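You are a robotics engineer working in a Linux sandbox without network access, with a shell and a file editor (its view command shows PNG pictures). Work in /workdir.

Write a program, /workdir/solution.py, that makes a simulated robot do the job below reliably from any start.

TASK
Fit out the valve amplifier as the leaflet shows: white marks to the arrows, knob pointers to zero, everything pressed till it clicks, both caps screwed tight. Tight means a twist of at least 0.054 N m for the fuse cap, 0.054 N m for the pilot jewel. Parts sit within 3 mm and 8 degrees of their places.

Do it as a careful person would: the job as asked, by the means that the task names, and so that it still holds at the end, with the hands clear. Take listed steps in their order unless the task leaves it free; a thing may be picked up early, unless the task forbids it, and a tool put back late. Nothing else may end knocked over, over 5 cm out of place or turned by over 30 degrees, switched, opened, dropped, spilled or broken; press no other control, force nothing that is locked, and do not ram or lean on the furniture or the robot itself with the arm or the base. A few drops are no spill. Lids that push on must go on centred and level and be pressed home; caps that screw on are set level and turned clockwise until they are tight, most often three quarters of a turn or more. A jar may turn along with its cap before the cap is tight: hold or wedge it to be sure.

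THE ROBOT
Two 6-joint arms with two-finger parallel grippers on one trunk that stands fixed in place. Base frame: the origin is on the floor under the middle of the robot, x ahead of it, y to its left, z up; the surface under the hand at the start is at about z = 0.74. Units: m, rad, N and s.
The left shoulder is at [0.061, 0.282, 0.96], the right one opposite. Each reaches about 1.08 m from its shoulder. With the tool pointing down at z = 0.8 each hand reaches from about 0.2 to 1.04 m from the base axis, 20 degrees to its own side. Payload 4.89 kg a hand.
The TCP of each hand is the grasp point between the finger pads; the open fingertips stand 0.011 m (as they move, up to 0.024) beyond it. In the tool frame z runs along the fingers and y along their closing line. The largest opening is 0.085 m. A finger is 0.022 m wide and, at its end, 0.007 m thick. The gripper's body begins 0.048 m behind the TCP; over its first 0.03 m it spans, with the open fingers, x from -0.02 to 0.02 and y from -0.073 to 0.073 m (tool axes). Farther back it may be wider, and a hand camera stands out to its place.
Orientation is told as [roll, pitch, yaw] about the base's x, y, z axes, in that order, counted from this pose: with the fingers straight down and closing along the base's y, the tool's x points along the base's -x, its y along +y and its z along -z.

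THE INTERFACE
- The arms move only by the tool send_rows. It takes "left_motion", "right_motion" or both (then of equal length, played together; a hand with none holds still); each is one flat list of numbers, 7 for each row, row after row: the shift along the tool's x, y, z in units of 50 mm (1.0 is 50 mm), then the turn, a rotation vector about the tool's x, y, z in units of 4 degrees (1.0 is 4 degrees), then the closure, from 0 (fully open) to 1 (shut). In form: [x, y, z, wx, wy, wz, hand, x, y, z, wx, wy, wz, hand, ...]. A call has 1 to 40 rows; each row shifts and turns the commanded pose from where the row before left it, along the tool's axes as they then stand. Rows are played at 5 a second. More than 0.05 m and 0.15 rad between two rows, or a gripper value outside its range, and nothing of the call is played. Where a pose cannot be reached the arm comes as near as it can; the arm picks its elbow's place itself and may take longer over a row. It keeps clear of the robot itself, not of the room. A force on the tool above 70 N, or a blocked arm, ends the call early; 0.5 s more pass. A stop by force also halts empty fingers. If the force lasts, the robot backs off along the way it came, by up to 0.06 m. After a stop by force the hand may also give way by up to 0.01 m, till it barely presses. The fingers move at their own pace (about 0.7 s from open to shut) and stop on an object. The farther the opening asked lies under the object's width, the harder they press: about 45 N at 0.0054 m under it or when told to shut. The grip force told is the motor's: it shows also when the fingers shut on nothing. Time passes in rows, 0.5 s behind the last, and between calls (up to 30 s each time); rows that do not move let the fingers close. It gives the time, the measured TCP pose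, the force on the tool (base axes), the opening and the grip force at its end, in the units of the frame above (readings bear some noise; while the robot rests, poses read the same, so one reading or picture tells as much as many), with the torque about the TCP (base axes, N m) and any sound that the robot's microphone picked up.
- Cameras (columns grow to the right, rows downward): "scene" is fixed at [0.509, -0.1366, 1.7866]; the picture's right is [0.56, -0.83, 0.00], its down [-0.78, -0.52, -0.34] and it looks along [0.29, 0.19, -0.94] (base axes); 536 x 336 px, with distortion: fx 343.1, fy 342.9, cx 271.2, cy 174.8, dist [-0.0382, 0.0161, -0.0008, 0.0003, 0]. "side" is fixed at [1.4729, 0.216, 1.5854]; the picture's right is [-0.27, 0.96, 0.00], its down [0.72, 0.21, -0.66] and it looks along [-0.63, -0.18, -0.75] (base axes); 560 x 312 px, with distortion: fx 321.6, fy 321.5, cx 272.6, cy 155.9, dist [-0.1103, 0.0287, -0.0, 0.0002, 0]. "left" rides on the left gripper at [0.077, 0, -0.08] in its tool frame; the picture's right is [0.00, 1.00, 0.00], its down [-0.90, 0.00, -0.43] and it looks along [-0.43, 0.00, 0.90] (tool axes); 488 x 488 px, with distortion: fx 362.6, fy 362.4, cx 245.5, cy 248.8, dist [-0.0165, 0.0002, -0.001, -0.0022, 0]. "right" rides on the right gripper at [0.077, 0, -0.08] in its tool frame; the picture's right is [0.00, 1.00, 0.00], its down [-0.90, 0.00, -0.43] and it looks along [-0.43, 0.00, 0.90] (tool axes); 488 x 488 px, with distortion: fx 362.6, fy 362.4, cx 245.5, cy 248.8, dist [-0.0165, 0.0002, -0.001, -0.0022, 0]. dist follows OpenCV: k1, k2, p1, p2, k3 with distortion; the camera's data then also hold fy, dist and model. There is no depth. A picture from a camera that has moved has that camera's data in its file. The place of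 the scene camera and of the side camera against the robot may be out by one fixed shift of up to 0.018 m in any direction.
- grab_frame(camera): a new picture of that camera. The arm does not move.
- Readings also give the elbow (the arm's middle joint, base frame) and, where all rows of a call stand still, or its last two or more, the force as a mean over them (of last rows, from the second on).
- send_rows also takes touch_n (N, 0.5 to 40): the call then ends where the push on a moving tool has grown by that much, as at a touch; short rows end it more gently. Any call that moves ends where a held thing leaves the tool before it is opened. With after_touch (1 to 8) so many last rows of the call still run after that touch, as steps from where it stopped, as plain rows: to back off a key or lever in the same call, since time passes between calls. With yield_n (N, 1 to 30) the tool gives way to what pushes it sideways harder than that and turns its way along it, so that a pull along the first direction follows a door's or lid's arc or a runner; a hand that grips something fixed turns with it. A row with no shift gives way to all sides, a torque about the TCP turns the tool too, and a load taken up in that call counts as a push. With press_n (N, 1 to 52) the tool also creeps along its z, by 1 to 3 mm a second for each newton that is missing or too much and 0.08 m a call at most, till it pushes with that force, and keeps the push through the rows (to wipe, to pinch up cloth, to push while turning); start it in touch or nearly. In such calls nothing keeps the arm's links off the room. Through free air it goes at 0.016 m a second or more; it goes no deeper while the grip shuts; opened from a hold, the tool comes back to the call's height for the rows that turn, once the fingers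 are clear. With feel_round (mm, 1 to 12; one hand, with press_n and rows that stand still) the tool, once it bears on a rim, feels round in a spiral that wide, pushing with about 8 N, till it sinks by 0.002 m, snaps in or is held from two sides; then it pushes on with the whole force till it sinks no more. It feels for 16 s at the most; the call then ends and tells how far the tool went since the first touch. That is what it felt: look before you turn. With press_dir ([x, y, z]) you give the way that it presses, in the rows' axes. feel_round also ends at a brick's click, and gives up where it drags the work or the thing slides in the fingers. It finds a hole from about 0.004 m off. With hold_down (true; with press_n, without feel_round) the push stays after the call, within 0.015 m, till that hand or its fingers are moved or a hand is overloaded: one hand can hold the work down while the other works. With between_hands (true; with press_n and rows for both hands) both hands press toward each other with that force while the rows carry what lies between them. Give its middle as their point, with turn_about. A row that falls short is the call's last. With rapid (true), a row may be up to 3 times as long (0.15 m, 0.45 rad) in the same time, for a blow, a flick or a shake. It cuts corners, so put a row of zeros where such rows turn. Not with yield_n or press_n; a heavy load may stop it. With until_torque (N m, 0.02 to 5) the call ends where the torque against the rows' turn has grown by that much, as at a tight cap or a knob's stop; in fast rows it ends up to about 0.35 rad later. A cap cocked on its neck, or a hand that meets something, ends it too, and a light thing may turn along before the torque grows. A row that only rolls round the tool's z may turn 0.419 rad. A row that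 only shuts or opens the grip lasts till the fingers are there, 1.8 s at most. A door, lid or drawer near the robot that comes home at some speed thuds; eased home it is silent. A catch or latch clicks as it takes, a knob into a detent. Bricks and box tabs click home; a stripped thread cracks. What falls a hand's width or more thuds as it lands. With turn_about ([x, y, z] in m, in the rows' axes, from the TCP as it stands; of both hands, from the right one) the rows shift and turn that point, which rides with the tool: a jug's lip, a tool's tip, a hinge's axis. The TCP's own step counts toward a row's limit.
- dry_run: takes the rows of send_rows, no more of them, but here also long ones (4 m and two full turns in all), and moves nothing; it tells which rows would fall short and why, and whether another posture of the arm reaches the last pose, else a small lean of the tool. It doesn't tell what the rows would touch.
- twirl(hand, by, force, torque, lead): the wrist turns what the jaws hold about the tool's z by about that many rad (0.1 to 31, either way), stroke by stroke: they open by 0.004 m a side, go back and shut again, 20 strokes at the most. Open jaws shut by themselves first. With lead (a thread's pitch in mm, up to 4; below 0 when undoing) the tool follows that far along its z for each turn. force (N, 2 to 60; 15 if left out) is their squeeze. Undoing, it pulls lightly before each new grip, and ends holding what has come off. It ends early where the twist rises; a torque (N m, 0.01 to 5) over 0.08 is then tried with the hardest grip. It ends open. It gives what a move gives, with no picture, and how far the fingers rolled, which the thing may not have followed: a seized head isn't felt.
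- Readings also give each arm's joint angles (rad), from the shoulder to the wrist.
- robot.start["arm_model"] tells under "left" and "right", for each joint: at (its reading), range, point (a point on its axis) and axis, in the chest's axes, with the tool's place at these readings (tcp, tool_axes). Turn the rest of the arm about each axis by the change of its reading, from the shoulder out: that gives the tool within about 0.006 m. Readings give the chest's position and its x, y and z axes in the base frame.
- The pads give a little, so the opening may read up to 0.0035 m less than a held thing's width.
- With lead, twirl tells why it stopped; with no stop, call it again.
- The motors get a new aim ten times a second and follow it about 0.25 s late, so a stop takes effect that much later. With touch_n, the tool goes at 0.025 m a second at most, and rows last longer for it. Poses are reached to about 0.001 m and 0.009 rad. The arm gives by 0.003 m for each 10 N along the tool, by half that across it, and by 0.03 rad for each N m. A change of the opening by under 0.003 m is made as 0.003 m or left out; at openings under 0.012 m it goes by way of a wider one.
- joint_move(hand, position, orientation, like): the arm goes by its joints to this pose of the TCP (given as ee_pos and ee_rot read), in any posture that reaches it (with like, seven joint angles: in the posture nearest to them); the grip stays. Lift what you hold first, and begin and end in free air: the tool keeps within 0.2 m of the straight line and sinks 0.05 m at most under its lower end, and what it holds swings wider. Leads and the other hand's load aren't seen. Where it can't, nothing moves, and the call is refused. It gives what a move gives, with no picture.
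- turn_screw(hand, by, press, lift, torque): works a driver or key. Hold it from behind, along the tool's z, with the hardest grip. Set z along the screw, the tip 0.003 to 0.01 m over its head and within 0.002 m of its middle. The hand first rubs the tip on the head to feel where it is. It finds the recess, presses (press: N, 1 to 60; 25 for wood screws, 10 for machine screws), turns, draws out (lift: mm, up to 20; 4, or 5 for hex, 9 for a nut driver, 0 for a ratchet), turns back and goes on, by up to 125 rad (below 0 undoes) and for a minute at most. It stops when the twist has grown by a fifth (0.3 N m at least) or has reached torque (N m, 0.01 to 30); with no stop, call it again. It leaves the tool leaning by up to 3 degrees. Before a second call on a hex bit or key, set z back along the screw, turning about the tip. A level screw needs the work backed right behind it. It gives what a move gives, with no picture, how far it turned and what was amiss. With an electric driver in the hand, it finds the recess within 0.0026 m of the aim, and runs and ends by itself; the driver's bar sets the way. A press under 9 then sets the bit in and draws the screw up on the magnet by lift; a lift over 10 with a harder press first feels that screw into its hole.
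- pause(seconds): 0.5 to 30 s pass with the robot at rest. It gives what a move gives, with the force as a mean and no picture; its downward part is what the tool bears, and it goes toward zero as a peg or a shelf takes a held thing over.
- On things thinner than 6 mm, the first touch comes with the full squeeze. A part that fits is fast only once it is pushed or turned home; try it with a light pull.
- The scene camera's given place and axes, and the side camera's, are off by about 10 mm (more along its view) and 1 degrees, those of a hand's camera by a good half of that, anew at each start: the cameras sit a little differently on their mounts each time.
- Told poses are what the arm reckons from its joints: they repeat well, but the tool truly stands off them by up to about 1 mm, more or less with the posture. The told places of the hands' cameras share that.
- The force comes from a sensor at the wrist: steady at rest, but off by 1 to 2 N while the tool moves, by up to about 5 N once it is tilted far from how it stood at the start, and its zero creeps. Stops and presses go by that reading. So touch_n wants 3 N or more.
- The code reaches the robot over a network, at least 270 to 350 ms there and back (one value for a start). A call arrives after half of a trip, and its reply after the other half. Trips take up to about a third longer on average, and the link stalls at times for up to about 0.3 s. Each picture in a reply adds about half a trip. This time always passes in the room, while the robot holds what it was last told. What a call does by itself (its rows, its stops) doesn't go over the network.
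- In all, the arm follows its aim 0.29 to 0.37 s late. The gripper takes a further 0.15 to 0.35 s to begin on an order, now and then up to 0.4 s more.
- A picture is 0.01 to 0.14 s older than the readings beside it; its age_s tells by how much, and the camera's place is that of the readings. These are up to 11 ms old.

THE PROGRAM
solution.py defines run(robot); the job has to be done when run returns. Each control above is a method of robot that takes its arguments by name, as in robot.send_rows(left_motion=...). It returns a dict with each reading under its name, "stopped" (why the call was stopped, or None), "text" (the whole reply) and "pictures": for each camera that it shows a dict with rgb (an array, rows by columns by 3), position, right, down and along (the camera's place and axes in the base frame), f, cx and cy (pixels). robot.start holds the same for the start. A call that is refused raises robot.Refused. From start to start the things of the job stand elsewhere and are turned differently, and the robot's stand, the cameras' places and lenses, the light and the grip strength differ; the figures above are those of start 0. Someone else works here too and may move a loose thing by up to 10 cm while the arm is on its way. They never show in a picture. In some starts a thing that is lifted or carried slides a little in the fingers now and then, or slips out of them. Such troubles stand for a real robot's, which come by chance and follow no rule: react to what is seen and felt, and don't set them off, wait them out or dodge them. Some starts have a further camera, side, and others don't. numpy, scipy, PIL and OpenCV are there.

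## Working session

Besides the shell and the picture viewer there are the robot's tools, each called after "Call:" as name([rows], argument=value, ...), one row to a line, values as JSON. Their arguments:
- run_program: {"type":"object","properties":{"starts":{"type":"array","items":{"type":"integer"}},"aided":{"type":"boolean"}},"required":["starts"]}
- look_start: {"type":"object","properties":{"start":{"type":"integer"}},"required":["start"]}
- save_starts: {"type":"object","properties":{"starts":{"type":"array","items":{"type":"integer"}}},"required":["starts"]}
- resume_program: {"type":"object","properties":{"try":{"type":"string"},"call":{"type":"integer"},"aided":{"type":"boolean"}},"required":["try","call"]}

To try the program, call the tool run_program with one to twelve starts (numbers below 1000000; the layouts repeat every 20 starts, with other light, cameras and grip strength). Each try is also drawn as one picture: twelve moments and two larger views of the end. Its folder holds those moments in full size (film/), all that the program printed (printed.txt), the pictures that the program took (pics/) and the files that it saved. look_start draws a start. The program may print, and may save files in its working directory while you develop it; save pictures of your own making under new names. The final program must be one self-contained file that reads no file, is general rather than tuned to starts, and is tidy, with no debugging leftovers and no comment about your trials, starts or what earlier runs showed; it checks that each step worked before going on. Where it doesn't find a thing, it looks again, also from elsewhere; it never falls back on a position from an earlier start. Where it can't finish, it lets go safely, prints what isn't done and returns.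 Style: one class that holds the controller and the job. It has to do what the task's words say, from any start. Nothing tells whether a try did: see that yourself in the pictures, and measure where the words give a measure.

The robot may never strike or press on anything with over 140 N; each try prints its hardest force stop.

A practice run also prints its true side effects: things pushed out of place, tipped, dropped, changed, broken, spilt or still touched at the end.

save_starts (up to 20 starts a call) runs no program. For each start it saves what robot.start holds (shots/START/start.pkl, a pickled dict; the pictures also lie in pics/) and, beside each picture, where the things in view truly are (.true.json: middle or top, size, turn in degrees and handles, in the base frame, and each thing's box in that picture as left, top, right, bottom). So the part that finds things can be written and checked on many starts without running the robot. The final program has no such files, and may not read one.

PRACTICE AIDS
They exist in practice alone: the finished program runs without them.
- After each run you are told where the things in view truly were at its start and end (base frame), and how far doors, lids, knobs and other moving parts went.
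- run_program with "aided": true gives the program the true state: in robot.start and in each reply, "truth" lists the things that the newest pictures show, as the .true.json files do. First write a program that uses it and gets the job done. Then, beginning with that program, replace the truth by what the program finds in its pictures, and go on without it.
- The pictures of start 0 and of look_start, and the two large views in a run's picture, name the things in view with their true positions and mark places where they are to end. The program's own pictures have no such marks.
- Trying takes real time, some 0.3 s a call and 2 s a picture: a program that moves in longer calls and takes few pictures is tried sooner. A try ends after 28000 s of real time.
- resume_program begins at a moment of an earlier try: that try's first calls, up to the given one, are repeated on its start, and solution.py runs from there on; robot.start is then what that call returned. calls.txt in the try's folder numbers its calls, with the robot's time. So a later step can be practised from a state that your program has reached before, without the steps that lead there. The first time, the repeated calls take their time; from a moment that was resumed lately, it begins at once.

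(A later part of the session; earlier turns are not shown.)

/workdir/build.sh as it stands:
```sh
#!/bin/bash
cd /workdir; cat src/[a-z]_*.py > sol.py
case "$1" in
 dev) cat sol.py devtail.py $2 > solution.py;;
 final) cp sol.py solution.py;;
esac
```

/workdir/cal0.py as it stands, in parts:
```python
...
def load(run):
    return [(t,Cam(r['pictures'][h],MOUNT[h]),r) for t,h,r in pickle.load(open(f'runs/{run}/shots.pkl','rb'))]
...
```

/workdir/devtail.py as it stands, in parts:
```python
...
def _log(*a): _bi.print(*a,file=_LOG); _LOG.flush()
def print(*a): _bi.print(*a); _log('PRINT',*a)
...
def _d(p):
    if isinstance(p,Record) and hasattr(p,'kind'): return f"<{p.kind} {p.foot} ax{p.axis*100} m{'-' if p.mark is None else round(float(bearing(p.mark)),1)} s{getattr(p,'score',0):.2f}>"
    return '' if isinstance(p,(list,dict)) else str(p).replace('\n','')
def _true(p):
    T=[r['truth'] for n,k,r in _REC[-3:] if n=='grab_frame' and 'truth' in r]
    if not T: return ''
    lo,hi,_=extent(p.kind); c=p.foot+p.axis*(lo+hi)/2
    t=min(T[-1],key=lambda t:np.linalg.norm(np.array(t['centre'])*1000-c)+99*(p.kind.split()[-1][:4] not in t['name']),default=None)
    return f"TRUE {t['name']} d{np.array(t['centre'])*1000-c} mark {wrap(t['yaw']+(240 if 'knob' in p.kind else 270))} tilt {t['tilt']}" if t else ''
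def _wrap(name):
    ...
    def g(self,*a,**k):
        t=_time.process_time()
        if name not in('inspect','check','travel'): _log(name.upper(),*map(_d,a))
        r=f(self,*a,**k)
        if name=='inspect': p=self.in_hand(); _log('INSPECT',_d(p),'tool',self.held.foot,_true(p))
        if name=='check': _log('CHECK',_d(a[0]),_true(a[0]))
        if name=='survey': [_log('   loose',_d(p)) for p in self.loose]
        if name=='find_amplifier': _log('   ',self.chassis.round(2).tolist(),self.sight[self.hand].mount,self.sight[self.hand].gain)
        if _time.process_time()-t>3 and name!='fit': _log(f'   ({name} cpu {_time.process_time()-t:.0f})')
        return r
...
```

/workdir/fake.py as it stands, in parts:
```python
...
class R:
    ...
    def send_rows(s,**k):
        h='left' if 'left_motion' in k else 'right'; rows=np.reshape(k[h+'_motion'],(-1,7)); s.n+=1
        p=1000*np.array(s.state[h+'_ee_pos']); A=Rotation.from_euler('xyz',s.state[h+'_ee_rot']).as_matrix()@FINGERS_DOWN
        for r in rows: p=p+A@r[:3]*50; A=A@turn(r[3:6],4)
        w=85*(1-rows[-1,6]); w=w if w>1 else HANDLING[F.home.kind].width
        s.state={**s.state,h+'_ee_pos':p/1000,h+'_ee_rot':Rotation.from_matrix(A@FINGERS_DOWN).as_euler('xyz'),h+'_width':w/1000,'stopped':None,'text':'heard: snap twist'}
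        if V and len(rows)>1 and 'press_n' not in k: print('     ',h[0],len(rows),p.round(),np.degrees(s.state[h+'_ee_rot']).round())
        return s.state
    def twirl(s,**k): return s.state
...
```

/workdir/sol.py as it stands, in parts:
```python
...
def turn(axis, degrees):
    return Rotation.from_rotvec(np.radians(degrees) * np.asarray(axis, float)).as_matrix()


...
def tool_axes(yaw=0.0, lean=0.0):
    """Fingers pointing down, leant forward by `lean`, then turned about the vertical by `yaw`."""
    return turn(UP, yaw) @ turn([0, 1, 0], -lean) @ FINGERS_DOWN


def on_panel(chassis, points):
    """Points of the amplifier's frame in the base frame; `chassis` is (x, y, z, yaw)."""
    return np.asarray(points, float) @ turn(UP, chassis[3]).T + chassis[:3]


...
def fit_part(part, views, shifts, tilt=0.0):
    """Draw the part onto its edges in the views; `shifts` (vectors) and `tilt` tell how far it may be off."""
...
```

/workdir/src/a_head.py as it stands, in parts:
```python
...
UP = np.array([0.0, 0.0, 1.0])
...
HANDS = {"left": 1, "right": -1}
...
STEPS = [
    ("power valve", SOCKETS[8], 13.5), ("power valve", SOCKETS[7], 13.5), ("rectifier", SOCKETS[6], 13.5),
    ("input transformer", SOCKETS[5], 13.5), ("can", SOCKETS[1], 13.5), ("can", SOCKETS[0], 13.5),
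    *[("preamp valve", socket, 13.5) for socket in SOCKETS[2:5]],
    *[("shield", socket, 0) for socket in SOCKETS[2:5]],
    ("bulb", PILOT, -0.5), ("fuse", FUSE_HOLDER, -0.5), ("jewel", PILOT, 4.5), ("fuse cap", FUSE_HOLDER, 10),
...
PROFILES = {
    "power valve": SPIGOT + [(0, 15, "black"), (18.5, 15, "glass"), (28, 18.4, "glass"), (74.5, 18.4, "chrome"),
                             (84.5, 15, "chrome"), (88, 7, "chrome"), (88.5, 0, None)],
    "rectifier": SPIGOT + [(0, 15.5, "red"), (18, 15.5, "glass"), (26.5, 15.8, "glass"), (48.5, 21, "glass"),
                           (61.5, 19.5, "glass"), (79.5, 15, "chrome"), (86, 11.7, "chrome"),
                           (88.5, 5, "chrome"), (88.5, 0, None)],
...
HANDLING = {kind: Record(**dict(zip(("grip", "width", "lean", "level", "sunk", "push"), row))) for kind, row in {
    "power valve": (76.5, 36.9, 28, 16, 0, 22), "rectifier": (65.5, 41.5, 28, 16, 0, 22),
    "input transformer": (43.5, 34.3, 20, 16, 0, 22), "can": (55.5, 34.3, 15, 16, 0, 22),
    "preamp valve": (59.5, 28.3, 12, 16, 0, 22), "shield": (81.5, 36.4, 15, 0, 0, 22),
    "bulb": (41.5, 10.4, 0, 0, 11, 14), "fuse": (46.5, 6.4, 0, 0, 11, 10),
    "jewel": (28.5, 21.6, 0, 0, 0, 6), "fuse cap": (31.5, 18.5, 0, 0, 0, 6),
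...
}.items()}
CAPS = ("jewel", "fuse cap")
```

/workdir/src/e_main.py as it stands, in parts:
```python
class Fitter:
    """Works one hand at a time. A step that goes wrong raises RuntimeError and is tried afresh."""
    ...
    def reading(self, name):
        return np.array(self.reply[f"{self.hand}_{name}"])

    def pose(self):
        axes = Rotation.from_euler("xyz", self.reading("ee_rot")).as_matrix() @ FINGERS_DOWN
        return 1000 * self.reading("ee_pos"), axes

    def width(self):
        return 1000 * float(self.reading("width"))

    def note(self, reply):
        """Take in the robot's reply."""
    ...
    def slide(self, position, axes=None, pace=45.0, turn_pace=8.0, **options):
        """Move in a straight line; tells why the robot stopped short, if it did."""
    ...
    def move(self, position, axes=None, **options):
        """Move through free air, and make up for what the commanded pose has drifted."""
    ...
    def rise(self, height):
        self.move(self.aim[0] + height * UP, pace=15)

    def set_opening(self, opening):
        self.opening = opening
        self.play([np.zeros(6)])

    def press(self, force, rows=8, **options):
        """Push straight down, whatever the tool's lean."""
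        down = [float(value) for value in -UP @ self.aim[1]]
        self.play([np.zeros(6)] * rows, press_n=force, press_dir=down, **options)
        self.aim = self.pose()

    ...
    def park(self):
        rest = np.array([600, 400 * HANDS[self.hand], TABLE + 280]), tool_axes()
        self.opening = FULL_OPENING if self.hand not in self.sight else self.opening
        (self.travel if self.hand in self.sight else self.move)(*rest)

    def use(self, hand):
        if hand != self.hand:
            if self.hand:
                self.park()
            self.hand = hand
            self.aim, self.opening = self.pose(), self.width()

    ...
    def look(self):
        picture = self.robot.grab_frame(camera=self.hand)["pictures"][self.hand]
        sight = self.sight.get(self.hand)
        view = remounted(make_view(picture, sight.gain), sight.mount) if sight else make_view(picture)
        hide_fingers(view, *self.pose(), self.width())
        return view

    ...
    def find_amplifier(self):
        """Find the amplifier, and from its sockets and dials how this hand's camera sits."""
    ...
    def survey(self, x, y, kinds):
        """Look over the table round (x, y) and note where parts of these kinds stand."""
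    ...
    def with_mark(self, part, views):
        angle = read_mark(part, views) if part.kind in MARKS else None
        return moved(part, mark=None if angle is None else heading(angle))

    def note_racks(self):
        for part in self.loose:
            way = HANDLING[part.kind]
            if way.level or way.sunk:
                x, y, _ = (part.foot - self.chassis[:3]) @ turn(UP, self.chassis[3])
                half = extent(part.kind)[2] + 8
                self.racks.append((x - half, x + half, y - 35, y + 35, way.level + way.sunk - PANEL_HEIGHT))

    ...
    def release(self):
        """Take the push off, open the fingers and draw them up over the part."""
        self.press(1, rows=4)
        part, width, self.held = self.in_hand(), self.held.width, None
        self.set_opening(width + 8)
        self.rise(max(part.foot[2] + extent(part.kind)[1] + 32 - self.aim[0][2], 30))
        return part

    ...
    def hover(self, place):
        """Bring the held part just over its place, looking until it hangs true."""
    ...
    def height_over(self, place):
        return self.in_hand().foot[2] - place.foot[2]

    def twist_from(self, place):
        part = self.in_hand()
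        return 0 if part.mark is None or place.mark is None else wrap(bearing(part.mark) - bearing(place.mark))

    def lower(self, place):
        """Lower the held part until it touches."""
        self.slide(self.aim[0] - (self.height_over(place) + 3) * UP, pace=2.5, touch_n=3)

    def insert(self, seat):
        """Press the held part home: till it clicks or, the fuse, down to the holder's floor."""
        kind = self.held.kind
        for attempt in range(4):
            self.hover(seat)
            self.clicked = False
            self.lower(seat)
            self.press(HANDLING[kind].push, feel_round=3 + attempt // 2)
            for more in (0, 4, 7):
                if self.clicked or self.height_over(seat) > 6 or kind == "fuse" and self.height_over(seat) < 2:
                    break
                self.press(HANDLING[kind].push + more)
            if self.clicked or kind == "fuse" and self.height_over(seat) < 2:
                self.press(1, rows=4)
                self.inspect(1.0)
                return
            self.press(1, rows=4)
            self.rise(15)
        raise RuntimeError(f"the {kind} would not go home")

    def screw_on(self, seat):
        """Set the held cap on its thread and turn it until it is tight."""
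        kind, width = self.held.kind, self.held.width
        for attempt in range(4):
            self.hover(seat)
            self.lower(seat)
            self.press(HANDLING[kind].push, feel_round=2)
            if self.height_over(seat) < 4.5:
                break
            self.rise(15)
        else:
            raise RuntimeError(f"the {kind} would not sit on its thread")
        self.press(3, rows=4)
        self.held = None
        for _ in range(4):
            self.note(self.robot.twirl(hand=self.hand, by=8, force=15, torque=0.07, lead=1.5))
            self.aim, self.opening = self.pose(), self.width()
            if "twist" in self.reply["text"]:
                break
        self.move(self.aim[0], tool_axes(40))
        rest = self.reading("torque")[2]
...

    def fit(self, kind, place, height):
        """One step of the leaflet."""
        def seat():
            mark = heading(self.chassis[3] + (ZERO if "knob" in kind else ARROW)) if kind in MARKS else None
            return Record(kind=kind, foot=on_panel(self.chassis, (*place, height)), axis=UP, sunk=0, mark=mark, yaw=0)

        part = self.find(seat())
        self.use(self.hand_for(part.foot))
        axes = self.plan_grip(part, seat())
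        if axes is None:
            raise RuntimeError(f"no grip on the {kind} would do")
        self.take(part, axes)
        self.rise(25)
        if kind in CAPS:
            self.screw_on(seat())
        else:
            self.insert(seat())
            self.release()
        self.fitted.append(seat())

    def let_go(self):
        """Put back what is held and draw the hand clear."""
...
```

```bash
cd /workdir && python - <<'E'
def sub(f,a,b):
    s=open(f).read(); assert s.count(a)==1,(f,a,s.count(a)); open(f,'w').write(s.replace(a,b))
f='src/e_main.py'
s=open(f).read()
a=s.index('    def twist_from'); b=s.index('    def lower(')
s=s[:a]+s[b:]
a=s.index('    def insert('); b=s.index('    def fit(')
s=s[:a]+'''    def insert(self, seat):
        """Press the held part home: till it clicks or, the fuse, down to the holder's floor."""
        kind = seat.kind

        def home():
            return self.clicked or kind == "fuse" and self.height_over(seat) < 2.5

        for reach in (3, 3, 4, 4):
            self.hover(seat)
            self.clicked = False
            self.lower(seat)
            if self.height_over(seat) > 4.5:
                self.press(HANDLING[kind].push, feel_round=reach)
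            for more in (0, 4, 7):
                if not home() and self.height_over(seat) < 9:
                    self.press(HANDLING[kind].push + more)
            if home():
                self.release()
                return
            self.press(1, rows=4)
            self.rise(15)
        raise RuntimeError(f"the {kind} would not go home")

    def screw_on(self, seat):
        """Set the held cap on its thread and turn it until it is tight."""
        for _ in range(4):
            self.hover(seat)
            self.lower(seat)
            self.press(HANDLING[seat.kind].push, feel_round=2)
            if self.height_over(seat) < 4.5:
                break
            self.rise(15)
        else:
            raise RuntimeError(f"the {seat.kind} would not sit on its thread")
        self.press(3, rows=4)
        self.held = None
        for _ in range(5):
            self.note(self.robot.twirl(hand=self.hand, by=8, force=15, torque=0.07, lead=1.5))
            self.aim, self.opening = self.pose(), self.width()
            if self.reply["stopped"] and self.tighten():
                self.rise(35)
                return
        raise RuntimeError(f"the {seat.kind} would not tighten")

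    def twist(self):
        """The mean torque on the hand about the vertical, in N m."""
        self.note(self.robot.pause(seconds=1))
        return self.reading("torque")[2]

    def tighten(self):
        """Turn the cap between the fingers on, a little at a time; tells whether it bore the twist."""
        self.move(self.aim[0], tool_axes(40))
        free, opening = self.twist(), self.opening
        self.set_opening(0)
        for _ in range(20):
            self.slide(self.aim[0], turn(UP, -4) @ self.aim[1], turn_pace=1)
            if tight := self.twist() - free > 2 * TIGHT:
                break
        self.set_opening(opening)
        return tight

    def confirm(self, seat):
        """See that the part stands in its seat with its mark the right way."""
        views = [self.look()]
        part = self.with_mark(fit_part(seat, views, np.diag([0.7, 0.7, 0.3])), views)
        self.seen = part

'''+s[b:]
s=s.replace('''            self.insert(seat())
            self.release()
''','''            self.insert(seat())
        self.confirm(seat())
''')
open(f,'w').write(s)
sub('src/a_head.py','CAPS = ("jewel", "fuse cap")','CAPS = ("jewel", "fuse cap")\nTIGHT = 0.054')
sub('devtail.py',"        if name=='check':","        if name=='confirm': _log('CONFIRMED',_d(self.seen),self.seen.foot-a[0].foot,_true(self.seen))\n        if name=='check':")
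E
grep -m2 -h "twirl" runs/013_start20/log.txt | cut -c1-60; python -c "
import pickle
st,R=pickle.load(open('/workdir/runs/013_start20/rec.pkl','rb'))
print([r['stopped'] for n,k,r in R if n=='twirl'])"
cat > inject.py <<'E'

# ---- dev: let go of chosen parts on their way
_RNG=None; _DROPS=[]; _ARMED=[None]
def _seed(F): return int(abs(np.sum(F.robot.start['pictures']['scene']['rgb'],dtype=np.int64)))
_slide=Fitter.slide; _play=Fitter.play
def _slide2(self,position,axes=None,**k):
    d=position-self.aim[0]
    if _ARMED[0] is not None and self.held and np.hypot(*d[:2])>50: _ARMED.append(1)
    return _slide(self,position,axes,**k)
def _play2(self,rows,**o):
    if len(_ARMED)>1:
        u=_ARMED[0]; _ARMED[:]=[None]; n=len(rows); k=int(u*n); _log('INJECT',k,n)
        rows=list(rows)+[np.zeros(6)]*6; op=1-(self.held.width+10)/85
        motion=[float(v) for i,row in enumerate(rows) for v in (*row,op if k<=i<k+4 else 1.0)]
        r=self.robot.send_rows(**{f'{self.hand}_motion':motion}); self.reply=r
        r=self.robot.send_rows(**{f'{self.hand}_motion':[0.]*6+[1.]}); self.note(r); return r['stopped']
    return _play(self,rows,**o)
Fitter.slide=_slide2; Fitter.play=_play2
E
cat > e2.py <<'E'
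def _work(F):
    rng=np.random.default_rng(_seed(F))
    for hand in HANDS: F.use(hand)
    for hand in ("right","left"):
        F.use(hand); F.find_amplifier(); F.survey(*on_panel(F.chassis,(-30,320*HANDS[hand],0))[:2],PROFILES)
    F.note_racks()
    drops=set(rng.choice(17,5,replace=False)); _log('DROPS',sorted(drops))
    for i,step in enumerate(STEPS):
        if i in drops: _ARMED[0]=rng.uniform(0,0.8)
        for attempt in range(2):
            try: F.fit(*step); break
            except RuntimeError as e:
                print(e); _ARMED[:]=[None]
                try:
                    p=F.aim[0].copy(); F.let_go()
                    if 'slipped' in str(e):
                        _log('FALLEN',step[0])
                        mid=(p+F.home.foot)/2
                        F.survey(mid[0],mid[1],[]); F.survey(mid[0]-60,mid[1]+np.sign(mid[1])*60,[]); _log('END'); break
                except RuntimeError as e: print(e)
    F.park()
Fitter.work=_work
E
cat inject.py e2.py > ex.py; ./build.sh dev ex.py
```

```text
  428 t=813 l twirl0 {'by': 8, 'force': 15, 'torque': 0.07, 
  429 t=840 l twirl0 {'by': 8, 'force': 15, 'torque': 0.07, 
[None, 'the twist at the wrist rose to the torque asked for', None, 'the twist at the wrist rose to the torque asked for']
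```

Call:
run_program(starts=[0,1,2,3,4,5,6,7,8,9,10,11], aided=true)

```text
start 0: the program ran to its end; ended at 1122 s after 585 calls; force stops 0; side effects: none; picture: runs/015_start0/film.png
truly, at the start (base frame, m): mains fuse middle [0.758, 0.335, 0.765], turned -90.0 degrees; rectifier valve middle [0.925, 0.405, 0.802], turned -75.0 degrees; power valve middle [0.925, 0.265, 0.802], turned -75.0 degrees; power valve middle [0.925, 0.335, 0.802], turned -89.0 degrees; can capacitor middle [0.84, 0.265, 0.787], turned -101.0 degrees; can capacitor middle [0.84, 0.405, 0.787], turned -112.0 degrees; input transformer middle [0.84, 0.335, 0.78], turned -96.0 degrees; preamp valve middle [0.925, -0.225, 0.791], turned -95.0 degrees; preamp valve middle [0.925, -0.295, 0.791], turned -113.0 degrees; preamp valve middle [0.925, -0.365, 0.791], turned -113.0 degrees; valve shield middle [0.84, -0.225, 0.791], turned -90.0 degrees; valve shield middle [0.84, -0.295, 0.791], turned -90.0 degrees; valve shield middle [0.84, -0.365, 0.791], turned -90.0 degrees; pilot bulb middle [0.758, 0.265, 0.763], turned -90.0 degrees; fuse cap middle [0.69, 0.37, 0.762], turned -90.0 degrees; pilot jewel middle [0.69, 0.3, 0.764], turned -90.0 degrees
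truly, at the end (base frame, m): rectifier valve middle [0.916, 0.075, 0.849], turned -89.0 degrees; power valve middle [0.875, 0.08, 0.815], turned 1.0 degrees; power valve middle [0.916, 0.012, 0.848], turned -91.0 degrees; can capacitor middle [0.837, 0.11, 0.833], turned -91.0 degrees; can capacitor middle [0.837, 0.17, 0.833], turned -90.0 degrees; input transformer middle [0.837, -0.13, 0.827], turned -91.0 degrees; preamp valve middle [0.898, -0.077, 0.816], turned -87.0 degrees; preamp valve middle [0.837, -0.01, 0.838], turned -91.0 degrees; preamp valve middle [0.878, -0.244, 0.764], turned 159.0 degrees; valve shield middle [0.837, 0.05, 0.84], turned -90.0 degrees; valve shield middle [0.837, -0.01, 0.84], turned -90.0 degrees; valve shield middle [0.837, -0.07, 0.84], turned -90.0 degrees; pilot bulb middle [0.762, 0.22, 0.763], turned -89.0 degrees; fuse cap middle [0.769, 0.17, 0.821], turned -90.0 degrees; pilot jewel middle [0.769, 0.12, 0.817], turned -86.0 degrees; red pointer knob middle [0.783, -0.267, 0.759], turned 120.0 degrees
the power valve slipped out of the fingers
the preamp valve slipped out of the fingers
the preamp valve slipped out of the fingers
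the shield is no longer where it was
the bulb slipped out of the fingers
the red knob slipped out of the fingers
the fingers met something on their way to the black knob
the fingers met something on their way to the black knob

start 1: the program ran to its end; ended at 1307 s after 690 calls; force stops 0; side effects: none; picture: runs/015_start1/film.png
truly, at the start (base frame, m): mains fuse middle [0.758, 0.335, 0.765], turned -90.0 degrees; rectifier valve middle [0.925, 0.405, 0.802], turned -75.0 degrees; power valve middle [0.925, 0.265, 0.802], turned -75.0 degrees; power valve middle [0.925, 0.335, 0.802], turned -89.0 degrees; can capacitor middle [0.84, 0.265, 0.787], turned -101.0 degrees; can capacitor middle [0.84, 0.405, 0.787], turned -112.0 degrees; input transformer middle [0.84, 0.335, 0.78], turned -96.0 degrees; preamp valve middle [0.925, -0.225, 0.791], turned -95.0 degrees; preamp valve middle [0.925, -0.295, 0.791], turned -113.0 degrees; preamp valve middle [0.925, -0.365, 0.791], turned -113.0 degrees; valve shield middle [0.84, -0.225, 0.791], turned -90.0 degrees; valve shield middle [0.84, -0.295, 0.791], turned -90.0 degrees; valve shield middle [0.84, -0.365, 0.791], turned -90.0 degrees; pilot bulb middle [0.758, 0.265, 0.763], turned -90.0 degrees; fuse cap middle [0.69, 0.37, 0.762], turned -90.0 degrees; pilot jewel middle [0.69, 0.3, 0.764], turned -90.0 degrees
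truly, at the end (base frame, m): rectifier valve middle [0.916, 0.075, 0.848], turned -90.0 degrees; power valve middle [1.035, 0.252, 0.758], turned 7.0 degrees; power valve middle [0.917, 0.012, 0.848], turned -89.0 degrees; can capacitor middle [0.839, 0.11, 0.834], turned -90.0 degrees; can capacitor middle [0.837, 0.17, 0.833], turned -90.0 degrees; input transformer middle [0.837, -0.13, 0.827], turned -90.0 degrees; preamp valve middle [0.836, 0.05, 0.837], turned -90.0 degrees; preamp valve middle [0.837, -0.01, 0.837], turned -90.0 degrees; preamp valve middle [0.837, -0.07, 0.837], turned -90.0 degrees; valve shield middle [0.783, -0.241, 0.767], turned 30.0 degrees; valve shield middle [0.816, -0.209, 0.767], turned -137.0 degrees; valve shield middle [0.838, -0.293, 0.791], turned -90.0 degrees; fuse cap middle [0.769, 0.17, 0.821], turned -89.0 degrees; pilot jewel middle [0.769, 0.12, 0.817], turned -90.0 degrees; red pointer knob middle [0.757, -0.143, 0.807], turned -75.0 degrees; cream pointer knob middle [0.743, -0.23, 0.759], turned -102.0 degrees
the power valve slipped out of the fingers
the shield slipped out of the fingers
the shield slipped out of the fingers
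the shield slipped out of the fingers
the red knob slipped out of the fingers
the fingers met something on their way to the cream knob
the cream knob is no longer where it was
the fingers met something on their way to the cream knob
the fingers met something on their way to the cream knob
the black knob would not go home
the black knob would not go home

start 2: the program ran to its end; ended at 949 s after 560 calls; force stops 0; side effects: none; picture: runs/015_start2/film.png
truly, at the start (base frame, m): mains fuse middle [0.758, 0.335, 0.765], turned -90.0 degrees; rectifier valve middle [0.925, 0.405, 0.802], turned -75.0 degrees; power valve middle [0.925, 0.265, 0.802], turned -75.0 degrees; power valve middle [0.925, 0.335, 0.802], turned -89.0 degrees; can capacitor middle [0.84, 0.265, 0.787], turned -101.0 degrees; can capacitor middle [0.84, 0.405, 0.787], turned -112.0 degrees; input transformer middle [0.84, 0.335, 0.78], turned -96.0 degrees; preamp valve middle [0.925, -0.225, 0.791], turned -95.0 degrees; preamp valve middle [0.925, -0.295, 0.791], turned -113.0 degrees; preamp valve middle [0.925, -0.365, 0.791], turned -113.0 degrees; valve shield middle [0.84, -0.225, 0.791], turned -90.0 degrees; valve shield middle [0.84, -0.295, 0.791], turned -90.0 degrees; valve shield middle [0.84, -0.365, 0.791], turned -90.0 degrees; pilot bulb middle [0.758, 0.265, 0.763], turned -90.0 degrees; fuse cap middle [0.69, 0.37, 0.762], turned -90.0 degrees; pilot jewel middle [0.69, 0.3, 0.764], turned -90.0 degrees
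truly, at the end (base frame, m): mains fuse middle [0.769, 0.169, 0.813], turned -90.0 degrees; rectifier valve middle [0.917, 0.075, 0.848], turned -90.0 degrees; power valve middle [0.918, -0.05, 0.849], turned -89.0 degrees; power valve middle [0.883, 0.019, 0.815], turned -5.0 degrees; can capacitor middle [0.843, 0.286, 0.782], turned 4.0 degrees; can capacitor middle [0.838, 0.224, 0.786], turned -93.0 degrees; input transformer middle [0.873, -0.134, 0.814], turned 180.0 degrees; preamp valve middle [0.837, 0.05, 0.837], turned -89.0 degrees; preamp valve middle [0.837, -0.01, 0.837], turned -90.0 degrees; preamp valve middle [0.837, -0.07, 0.837], turned -90.0 degrees; valve shield middle [0.837, 0.05, 0.84], turned -91.0 degrees; valve shield middle [0.837, -0.01, 0.84], turned -89.0 degrees; valve shield middle [0.837, -0.07, 0.84], turned -90.0 degrees; fuse cap middle [0.704, 0.333, 0.762], turned -90.0 degrees; pilot jewel middle [0.769, 0.12, 0.817], turned -85.0 degrees; red pointer knob middle [0.769, 0.06, 0.81], turned -91.0 degrees
the power valve slipped out of the fingers
the input transformer slipped out of the fingers
the can slipped out of the fingers
the can slipped out of the fingers
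the fuse cap slipped out of the fingers

start 3: the program ran to its end; ended at 989 s after 582 calls; force stops 0; side effects: none; picture: runs/015_start3/film.png
truly, at the start (base frame, m): mains fuse middle [0.758, 0.335, 0.765], turned -90.0 degrees; rectifier valve middle [0.925, 0.405, 0.802], turned -75.0 degrees; power valve middle [0.925, 0.265, 0.802], turned -75.0 degrees; power valve middle [0.925, 0.335, 0.802], turned -89.0 degrees; can capacitor middle [0.84, 0.265, 0.787], turned -101.0 degrees; can capacitor middle [0.84, 0.405, 0.787], turned -112.0 degrees; input transformer middle [0.84, 0.335, 0.78], turned -96.0 degrees; preamp valve middle [0.925, -0.225, 0.791], turned -95.0 degrees; preamp valve middle [0.925, -0.295, 0.791], turned -113.0 degrees; preamp valve middle [0.925, -0.365, 0.791], turned -113.0 degrees; valve shield middle [0.84, -0.225, 0.791], turned -90.0 degrees; valve shield middle [0.84, -0.295, 0.791], turned -90.0 degrees; valve shield middle [0.84, -0.365, 0.791], turned -90.0 degrees; pilot bulb middle [0.758, 0.265, 0.763], turned -90.0 degrees; fuse cap middle [0.69, 0.37, 0.762], turned -90.0 degrees; pilot jewel middle [0.69, 0.3, 0.764], turned -90.0 degrees
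truly, at the end (base frame, m): rectifier valve middle [0.917, 0.075, 0.848], turned -90.0 degrees; power valve middle [0.863, 0.223, 0.778], turned -90.0 degrees; power valve middle [0.917, 0.012, 0.848], turned -90.0 degrees; can capacitor middle [0.837, 0.11, 0.833], turned -91.0 degrees; can capacitor middle [0.837, 0.17, 0.833], turned -89.0 degrees; input transformer middle [0.837, -0.13, 0.827], turned -92.0 degrees; preamp valve middle [0.837, 0.05, 0.837], turned -90.0 degrees; preamp valve middle [0.871, -0.129, 0.812], turned -179.0 degrees; preamp valve middle [0.837, -0.07, 0.837], turned -91.0 degrees; valve shield middle [0.837, 0.05, 0.84], turned -90.0 degrees; valve shield middle [0.827, -0.296, 0.791], turned -90.0 degrees; valve shield middle [0.837, -0.234, 0.768], turned 0.0 degrees; pilot bulb middle [0.769, 0.12, 0.812], turned -90.0 degrees; fuse cap middle [0.769, 0.17, 0.821], turned -90.0 degrees; pilot jewel middle [0.728, 0.234, 0.76], turned -165.0 degrees; red pointer knob middle [0.769, 0.06, 0.81], turned -90.0 degrees
the power valve slipped out of the fingers
the preamp valve slipped out of the fingers
the shield slipped out of the fingers
the shield slipped out of the fingers
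the jewel slipped out of the fingers
the cream knob slipped out of the fingers
the right hand was stopped: stopped in row 1 (right hand): the held thing left the tool; the commanded pose is now the measured one

start 4: the program ran to its end; ended at 977 s after 584 calls; force stops 0; side effects: none; picture: runs/015_start4/film.png
truly, at the start (base frame, m): mains fuse middle [0.758, 0.335, 0.765], turned -90.0 degrees; rectifier valve middle [0.925, 0.405, 0.802], turned -75.0 degrees; power valve middle [0.925, 0.265, 0.802], turned -75.0 degrees; power valve middle [0.925, 0.335, 0.802], turned -89.0 degrees; can capacitor middle [0.84, 0.265, 0.787], turned -101.0 degrees; can capacitor middle [0.84, 0.405, 0.787], turned -112.0 degrees; input transformer middle [0.84, 0.335, 0.78], turned -96.0 degrees; preamp valve middle [0.925, -0.225, 0.791], turned -95.0 degrees; preamp valve middle [0.925, -0.295, 0.791], turned -113.0 degrees; preamp valve middle [0.925, -0.365, 0.791], turned -113.0 degrees; valve shield middle [0.84, -0.225, 0.791], turned -90.0 degrees; valve shield middle [0.84, -0.295, 0.791], turned -90.0 degrees; valve shield middle [0.84, -0.365, 0.791], turned -90.0 degrees; pilot bulb middle [0.758, 0.265, 0.763], turned -90.0 degrees; fuse cap middle [0.69, 0.37, 0.762], turned -90.0 degrees; pilot jewel middle [0.69, 0.3, 0.764], turned -90.0 degrees
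truly, at the end (base frame, m): mains fuse middle [0.77, 0.17, 0.813], turned -89.0 degrees; rectifier valve middle [0.917, 0.075, 0.848], turned -91.0 degrees; power valve middle [0.917, -0.05, 0.848], turned -89.0 degrees; power valve middle [0.917, 0.012, 0.849], turned -90.0 degrees; can capacitor middle [0.839, 0.11, 0.835], turned -88.0 degrees; can capacitor middle [0.837, 0.17, 0.834], turned -90.0 degrees; input transformer middle [0.837, -0.13, 0.827], turned -91.0 degrees; preamp valve middle [0.839, 0.05, 0.838], turned -88.0 degrees; preamp valve middle [0.88, -0.205, 0.764], turned 0.0 degrees; preamp valve middle [0.837, -0.07, 0.837], turned -90.0 degrees; valve shield middle [0.837, 0.05, 0.84], turned -88.0 degrees; valve shield middle [0.837, -0.01, 0.84], turned -90.0 degrees; valve shield middle [0.837, -0.269, 0.791], turned -90.0 degrees; pilot bulb middle [0.734, 0.222, 0.754], turned 13.0 degrees; fuse cap middle [0.695, 0.358, 0.762], turned -91.0 degrees; pilot jewel middle [0.664, 0.117, 0.76], turned -61.0 degrees
the preamp valve slipped out of the fingers
the shield slipped out of the fingers
the bulb slipped out of the fingers
the jewel slipped out of the fingers
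the fuse cap slipped out of the fingers
the black knob is no longer where it was

start 5: the program ran to its end; ended at 1244 s after 702 calls; force stops 0; side effects: none; picture: runs/015_start5/film.png
truly, at the start (base frame, m): mains fuse middle [0.758, 0.335, 0.765], turned -90.0 degrees; rectifier valve middle [0.925, 0.405, 0.802], turned -75.0 degrees; power valve middle [0.925, 0.265, 0.802], turned -75.0 degrees; power valve middle [0.925, 0.335, 0.802], turned -89.0 degrees; can capacitor middle [0.84, 0.265, 0.787], turned -101.0 degrees; can capacitor middle [0.84, 0.405, 0.787], turned -112.0 degrees; input transformer middle [0.84, 0.335, 0.78], turned -96.0 degrees; preamp valve middle [0.925, -0.225, 0.791], turned -95.0 degrees; preamp valve middle [0.925, -0.295, 0.791], turned -113.0 degrees; preamp valve middle [0.925, -0.365, 0.791], turned -113.0 degrees; valve shield middle [0.84, -0.225, 0.791], turned -90.0 degrees; valve shield middle [0.84, -0.295, 0.791], turned -90.0 degrees; valve shield middle [0.84, -0.365, 0.791], turned -90.0 degrees; pilot bulb middle [0.758, 0.265, 0.763], turned -90.0 degrees; fuse cap middle [0.69, 0.37, 0.762], turned -90.0 degrees; pilot jewel middle [0.69, 0.3, 0.764], turned -90.0 degrees
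truly, at the end (base frame, m): rectifier valve middle [0.915, 0.075, 0.849], turned -89.0 degrees; power valve middle [0.917, -0.05, 0.848], turned -89.0 degrees; power valve middle [0.917, 0.012, 0.848], turned -89.0 degrees; can capacitor middle [0.838, 0.11, 0.834], turned -88.0 degrees; can capacitor middle [0.837, 0.17, 0.833], turned -89.0 degrees; input transformer middle [0.801, -0.065, 0.814], turned -19.0 degrees; preamp valve middle [0.837, 0.05, 0.837], turned -91.0 degrees; preamp valve middle [0.836, -0.01, 0.837], turned -90.0 degrees; preamp valve middle [0.837, -0.07, 0.837], turned -91.0 degrees; valve shield middle [0.837, 0.05, 0.84], turned -90.0 degrees; valve shield middle [0.84, -0.221, 0.768], turned 180.0 degrees; valve shield middle [0.837, -0.07, 0.84], turned -90.0 degrees; fuse cap middle [0.713, 0.235, 0.758], turned -75.0 degrees; pilot jewel middle [0.769, 0.12, 0.817], turned -88.0 degrees; red pointer knob middle [0.762, -0.228, 0.779], turned -74.0 degrees; cream pointer knob middle [0.76, -0.225, 0.759], turned -82.0 degrees
the input transformer slipped out of the fingers
the shield slipped out of the fingers
the fuse slipped out of the fingers
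the fuse cap slipped out of the fingers
the red knob slipped out of the fingers
the cream knob is no longer where it was
no cream knob was found
no cream knob was found
the black knob slipped out of the fingers

start 6: the program ran to its end; ended at 1214 s after 685 calls; force stops 0; side effects: none; picture: runs/015_start6/film.png
truly, at the start (base frame, m): mains fuse middle [0.758, 0.335, 0.765], turned -90.0 degrees; rectifier valve middle [0.925, 0.405, 0.802], turned -75.0 degrees; power valve middle [0.925, 0.265, 0.802], turned -75.0 degrees; power valve middle [0.925, 0.335, 0.802], turned -89.0 degrees; can capacitor middle [0.84, 0.265, 0.787], turned -101.0 degrees; can capacitor middle [0.84, 0.405, 0.787], turned -112.0 degrees; input transformer middle [0.84, 0.335, 0.78], turned -96.0 degrees; preamp valve middle [0.925, -0.225, 0.791], turned -95.0 degrees; preamp valve middle [0.925, -0.295, 0.791], turned -113.0 degrees; preamp valve middle [0.925, -0.365, 0.791], turned -113.0 degrees; valve shield middle [0.84, -0.225, 0.791], turned -90.0 degrees; valve shield middle [0.84, -0.295, 0.791], turned -90.0 degrees; valve shield middle [0.84, -0.365, 0.791], turned -90.0 degrees; pilot bulb middle [0.758, 0.265, 0.763], turned -90.0 degrees; fuse cap middle [0.69, 0.37, 0.762], turned -90.0 degrees; pilot jewel middle [0.69, 0.3, 0.764], turned -90.0 degrees
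truly, at the end (base frame, m): rectifier valve middle [0.917, 0.075, 0.848], turned -91.0 degrees; power valve middle [0.917, -0.05, 0.849], turned -90.0 degrees; power valve middle [0.917, 0.012, 0.848], turned -90.0 degrees; can capacitor middle [0.844, 0.306, 0.782], turned -173.0 degrees; can capacitor middle [0.839, 0.11, 0.835], turned -91.0 degrees; input transformer middle [0.841, 0.223, 0.791], turned 97.0 degrees; preamp valve middle [0.87, -0.05, 0.812], turned 10.0 degrees; preamp valve middle [0.816, -0.186, 0.764], turned -99.0 degrees; preamp valve middle [0.883, -0.258, 0.772], turned -61.0 degrees; valve shield middle [0.837, 0.05, 0.84], turned -89.0 degrees; valve shield middle [0.837, -0.01, 0.84], turned -90.0 degrees; valve shield middle [0.838, -0.277, 0.791], turned -92.0 degrees; fuse cap middle [0.769, 0.17, 0.821], turned -90.0 degrees; pilot jewel middle [0.769, 0.12, 0.817], turned -105.0 degrees; red pointer knob middle [0.769, 0.06, 0.81], turned -90.0 degrees; cream pointer knob middle [0.769, 0.0, 0.81], turned -91.0 degrees
the input transformer slipped out of the fingers
the can is no longer where it was
no can was found
no can was found
the preamp valve slipped out of the fingers
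the preamp valve slipped out of the fingers
the preamp valve slipped out of the fingers
the shield slipped out of the fingers

start 7: the program ran to its end; ended at 1068 s after 664 calls; force stops 0; side effects: none; picture: runs/015_start7/film.png
truly, at the start (base frame, m): mains fuse middle [0.758, 0.335, 0.765], turned -90.0 degrees; rectifier valve middle [0.925, 0.405, 0.802], turned -75.0 degrees; power valve middle [0.925, 0.265, 0.802], turned -75.0 degrees; power valve middle [0.925, 0.335, 0.802], turned -89.0 degrees; can capacitor middle [0.84, 0.265, 0.787], turned -101.0 degrees; can capacitor middle [0.84, 0.405, 0.787], turned -112.0 degrees; input transformer middle [0.84, 0.335, 0.78], turned -96.0 degrees; preamp valve middle [0.925, -0.225, 0.791], turned -95.0 degrees; preamp valve middle [0.925, -0.295, 0.791], turned -113.0 degrees; preamp valve middle [0.925, -0.365, 0.791], turned -113.0 degrees; valve shield middle [0.84, -0.225, 0.791], turned -90.0 degrees; valve shield middle [0.84, -0.295, 0.791], turned -90.0 degrees; valve shield middle [0.84, -0.365, 0.791], turned -90.0 degrees; pilot bulb middle [0.758, 0.265, 0.763], turned -90.0 degrees; fuse cap middle [0.69, 0.37, 0.762], turned -90.0 degrees; pilot jewel middle [0.69, 0.3, 0.764], turned -90.0 degrees
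truly, at the end (base frame, m): mains fuse middle [0.77, 0.169, 0.813], turned -90.0 degrees; rectifier valve middle [0.917, 0.075, 0.848], turned -90.0 degrees; power valve middle [0.917, -0.05, 0.848], turned -90.0 degrees; power valve middle [0.917, 0.012, 0.849], turned -89.0 degrees; can capacitor middle [0.837, 0.11, 0.833], turned -92.0 degrees; can capacitor middle [0.837, 0.17, 0.833], turned -87.0 degrees; input transformer middle [0.838, -0.13, 0.827], turned -88.0 degrees; preamp valve middle [0.838, 0.05, 0.837], turned -90.0 degrees; preamp valve middle [0.883, -0.025, 0.812], turned -12.0 degrees; preamp valve middle [0.838, -0.07, 0.837], turned -91.0 degrees; valve shield middle [0.838, 0.05, 0.84], turned -90.0 degrees; valve shield middle [0.735, -0.233, 0.767], turned 52.0 degrees; valve shield middle [0.838, -0.07, 0.84], turned -90.0 degrees; pilot bulb middle [0.781, 0.23, 0.754], turned 90.0 degrees; fuse cap middle [0.752, 0.215, 0.762], turned -90.0 degrees; pilot jewel middle [0.718, 0.171, 0.764], turned -90.0 degrees
the preamp valve slipped out of the fingers
the preamp valve would not go home
the shield slipped out of the fingers
the bulb slipped out of the fingers
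the jewel slipped out of the fingers
the fuse cap slipped out of the fingers
the cream knob is no longer where it was
the fingers met something on their way to the cream knob
the fingers met something on their way to the cream knob
the fingers met something on their way to the cream knob
the fingers met something on their way to the black knob
the fingers met something on their way to the black knob

start 8: the program ran to its end; ended at 1033 s after 549 calls; force stops 0; side effects: none; picture: runs/015_start8/film.png
truly, at the start (base frame, m): mains fuse middle [0.758, 0.335, 0.765], turned -90.0 degrees; rectifier valve middle [0.925, 0.405, 0.802], turned -75.0 degrees; power valve middle [0.925, 0.265, 0.802], turned -75.0 degrees; power valve middle [0.925, 0.335, 0.802], turned -89.0 degrees; can capacitor middle [0.84, 0.265, 0.787], turned -101.0 degrees; can capacitor middle [0.84, 0.405, 0.787], turned -112.0 degrees; input transformer middle [0.84, 0.335, 0.78], turned -96.0 degrees; preamp valve middle [0.925, -0.225, 0.791], turned -95.0 degrees; preamp valve middle [0.925, -0.295, 0.791], turned -113.0 degrees; preamp valve middle [0.925, -0.365, 0.791], turned -113.0 degrees; valve shield middle [0.84, -0.225, 0.791], turned -90.0 degrees; valve shield middle [0.84, -0.295, 0.791], turned -90.0 degrees; valve shield middle [0.84, -0.365, 0.791], turned -90.0 degrees; pilot bulb middle [0.758, 0.265, 0.763], turned -90.0 degrees; fuse cap middle [0.69, 0.37, 0.762], turned -90.0 degrees; pilot jewel middle [0.69, 0.3, 0.764], turned -90.0 degrees
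truly, at the end (base frame, m): rectifier valve middle [0.917, 0.075, 0.848], turned -91.0 degrees; power valve middle [0.917, -0.05, 0.848], turned -90.0 degrees; power valve middle [0.917, 0.012, 0.848], turned -91.0 degrees; can capacitor middle [0.843, 0.235, 0.792], turned -102.0 degrees; can capacitor middle [0.837, 0.17, 0.833], turned -91.0 degrees; input transformer middle [0.801, 0.327, 0.775], turned -105.0 degrees; preamp valve middle [0.837, 0.05, 0.837], turned -89.0 degrees; preamp valve middle [0.798, -0.041, 0.812], turned 17.0 degrees; preamp valve middle [0.838, -0.07, 0.837], turned -87.0 degrees; valve shield middle [0.837, 0.05, 0.84], turned -89.0 degrees; valve shield middle [0.817, -0.295, 0.791], turned -90.0 degrees; valve shield middle [0.837, -0.07, 0.84], turned -90.0 degrees; pilot bulb middle [0.806, 0.231, 0.754], turned -180.0 degrees; fuse cap middle [0.769, 0.17, 0.821], turned -90.0 degrees; pilot jewel middle [0.769, 0.12, 0.817], turned -90.0 degrees; red pointer knob middle [0.769, 0.06, 0.81], turned -90.0 degrees
the input transformer slipped out of the fingers
the can slipped out of the fingers
the preamp valve slipped out of the fingers
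the shield slipped out of the fingers
the bulb slipped out of the fingers

start 9: the program ran to its end; ended at 1235 s after 631 calls; force stops 0; side effects: none; picture: runs/015_start9/film.png
truly, at the start (base frame, m): mains fuse middle [0.758, 0.335, 0.765], turned -90.0 degrees; rectifier valve middle [0.925, 0.405, 0.802], turned -75.0 degrees; power valve middle [0.925, 0.265, 0.802], turned -75.0 degrees; power valve middle [0.925, 0.335, 0.802], turned -89.0 degrees; can capacitor middle [0.84, 0.265, 0.787], turned -101.0 degrees; can capacitor middle [0.84, 0.405, 0.787], turned -112.0 degrees; input transformer middle [0.84, 0.335, 0.78], turned -96.0 degrees; preamp valve middle [0.925, -0.225, 0.791], turned -95.0 degrees; preamp valve middle [0.925, -0.295, 0.791], turned -113.0 degrees; preamp valve middle [0.925, -0.365, 0.791], turned -113.0 degrees; valve shield middle [0.84, -0.225, 0.791], turned -90.0 degrees; valve shield middle [0.84, -0.295, 0.791], turned -90.0 degrees; valve shield middle [0.84, -0.365, 0.791], turned -90.0 degrees; pilot bulb middle [0.758, 0.265, 0.763], turned -90.0 degrees; fuse cap middle [0.69, 0.37, 0.762], turned -90.0 degrees; pilot jewel middle [0.69, 0.3, 0.764], turned -90.0 degrees
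truly, at the end (base frame, m): mains fuse middle [0.757, 0.181, 0.8], turned -26.0 degrees; rectifier valve middle [0.882, 0.288, 0.768], turned 11.0 degrees; power valve middle [0.877, -0.02, 0.815], turned 14.0 degrees; power valve middle [0.917, 0.012, 0.848], turned -90.0 degrees; can capacitor middle [0.809, 0.28, 0.779], turned -102.0 degrees; can capacitor middle [0.837, 0.17, 0.834], turned -90.0 degrees; input transformer middle [0.888, 0.093, 0.814], turned 168.0 degrees; preamp valve middle [0.837, 0.05, 0.837], turned -90.0 degrees; preamp valve middle [0.837, -0.01, 0.837], turned -90.0 degrees; preamp valve middle [0.837, -0.07, 0.837], turned -90.0 degrees; valve shield middle [0.837, 0.05, 0.84], turned -90.0 degrees; valve shield middle [0.837, -0.01, 0.84], turned -90.0 degrees; valve shield middle [0.837, -0.07, 0.841], turned -91.0 degrees; pilot bulb middle [0.766, 0.219, 0.754], turned -23.0 degrees; fuse cap middle [0.769, 0.17, 0.821], turned -90.0 degrees; pilot jewel middle [0.769, 0.12, 0.817], turned -90.0 degrees
the power valve slipped out of the fingers
the rectifier slipped out of the fingers
the input transformer slipped out of the fingers
the can would not go home
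the can is no longer where it was
the bulb slipped out of the fingers
the fuse slipped out of the fingers

start 10: the program ran to its end; ended at 1239 s after 661 calls; force stops 0; side effects: none; picture: runs/015_start10/film.png
truly, at the start (base frame, m): rectifier valve middle [0.925, 0.405, 0.802], turned -75.0 degrees; power valve middle [0.925, 0.265, 0.802], turned -75.0 degrees; power valve middle [0.925, 0.335, 0.802], turned -89.0 degrees; can capacitor middle [0.84, 0.265, 0.787], turned -101.0 degrees; can capacitor middle [0.84, 0.405, 0.787], turned -112.0 degrees; input transformer middle [0.84, 0.335, 0.78], turned -96.0 degrees; preamp valve middle [0.925, -0.225, 0.791], turned -95.0 degrees; preamp valve middle [0.925, -0.295, 0.791], turned -113.0 degrees; preamp valve middle [0.925, -0.365, 0.791], turned -113.0 degrees; valve shield middle [0.84, -0.225, 0.791], turned -90.0 degrees; valve shield middle [0.84, -0.295, 0.791], turned -90.0 degrees; valve shield middle [0.84, -0.365, 0.791], turned -90.0 degrees; pilot bulb middle [0.758, 0.265, 0.763], turned -90.0 degrees; fuse cap middle [0.69, 0.37, 0.762], turned -90.0 degrees; pilot jewel middle [0.69, 0.3, 0.764], turned -90.0 degrees; red pointer knob middle [0.76, -0.365, 0.759], turned -65.0 degrees
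truly, at the end (base frame, m): mains fuse middle [0.771, 0.17, 0.813], turned -86.0 degrees; rectifier valve middle [0.802, 0.0, 0.816], turned 176.0 degrees; power valve middle [0.918, -0.05, 0.848], turned -90.0 degrees; power valve middle [0.918, 0.012, 0.848], turned -90.0 degrees; can capacitor middle [0.839, 0.11, 0.834], turned -90.0 degrees; can capacitor middle [0.838, 0.17, 0.834], turned -90.0 degrees; input transformer middle [0.889, 0.095, 0.814], turned 168.0 degrees; preamp valve middle [0.838, 0.05, 0.837], turned -89.0 degrees; preamp valve middle [0.838, -0.01, 0.837], turned -89.0 degrees; preamp valve middle [0.837, -0.07, 0.837], turned -88.0 degrees; valve shield middle [0.838, 0.05, 0.84], turned -90.0 degrees; valve shield middle [0.838, -0.01, 0.84], turned -90.0 degrees; valve shield middle [0.84, -0.256, 0.791], turned -90.0 degrees; fuse cap middle [0.725, 0.277, 0.762], turned -90.0 degrees; pilot jewel middle [0.77, 0.12, 0.817], turned -90.0 degrees; red pointer knob middle [0.759, -0.024, 0.809], turned 164.0 degrees
the rectifier slipped out of the fingers
the input transformer slipped out of the fingers
the shield slipped out of the fingers
the fuse cap slipped out of the fingers
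the red knob slipped out of the fingers
the cream knob would not go home

start 11: the program ran to its end; ended at 1217 s after 652 calls; force stops 0; side effects: none; picture: runs/015_start11/film.png
truly, at the start (base frame, m): mains fuse middle [0.758, 0.335, 0.765], turned -90.0 degrees; rectifier valve middle [0.925, 0.405, 0.802], turned -75.0 degrees; power valve middle [0.925, 0.265, 0.802], turned -75.0 degrees; power valve middle [0.925, 0.335, 0.802], turned -89.0 degrees; can capacitor middle [0.84, 0.265, 0.787], turned -101.0 degrees; can capacitor middle [0.84, 0.405, 0.787], turned -112.0 degrees; input transformer middle [0.84, 0.335, 0.78], turned -96.0 degrees; preamp valve middle [0.925, -0.225, 0.791], turned -95.0 degrees; preamp valve middle [0.925, -0.295, 0.791], turned -113.0 degrees; preamp valve middle [0.925, -0.365, 0.791], turned -113.0 degrees; valve shield middle [0.84, -0.225, 0.791], turned -90.0 degrees; valve shield middle [0.84, -0.295, 0.791], turned -90.0 degrees; valve shield middle [0.84, -0.365, 0.791], turned -90.0 degrees; pilot bulb middle [0.758, 0.265, 0.763], turned -90.0 degrees; fuse cap middle [0.69, 0.37, 0.762], turned -90.0 degrees; pilot jewel middle [0.69, 0.3, 0.764], turned -90.0 degrees
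truly, at the end (base frame, m): mains fuse middle [0.758, 0.326, 0.776], turned -92.0 degrees; rectifier valve middle [0.917, 0.075, 0.848], turned -90.0 degrees; power valve middle [0.883, 0.004, 0.815], turned -162.0 degrees; power valve middle [1.062, 0.22, 0.758], turned -138.0 degrees; can capacitor middle [0.839, 0.11, 0.835], turned -92.0 degrees; can capacitor middle [0.836, 0.17, 0.834], turned -91.0 degrees; input transformer middle [0.837, -0.13, 0.827], turned -91.0 degrees; preamp valve middle [0.613, 0.139, 0.758], turned -104.0 degrees; preamp valve middle [0.837, -0.01, 0.837], turned -91.0 degrees; preamp valve middle [0.836, -0.07, 0.837], turned -86.0 degrees; valve shield middle [0.833, -0.286, 0.767], turned 91.0 degrees; valve shield middle [0.837, -0.01, 0.84], turned -90.0 degrees; valve shield middle [0.841, -0.235, 0.784], turned -87.0 degrees; pilot bulb middle [0.769, 0.12, 0.812], turned -89.0 degrees; fuse cap middle [0.769, 0.17, 0.821], turned -90.0 degrees; pilot jewel middle [0.769, 0.12, 0.817], turned -90.0 degrees
the power valve slipped out of the fingers
the power valve slipped out of the fingers
the preamp valve slipped out of the fingers
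the shield would not go home
the shield is no longer where it was
the shield slipped out of the fingers
the fuse slipped out of the fingers
```

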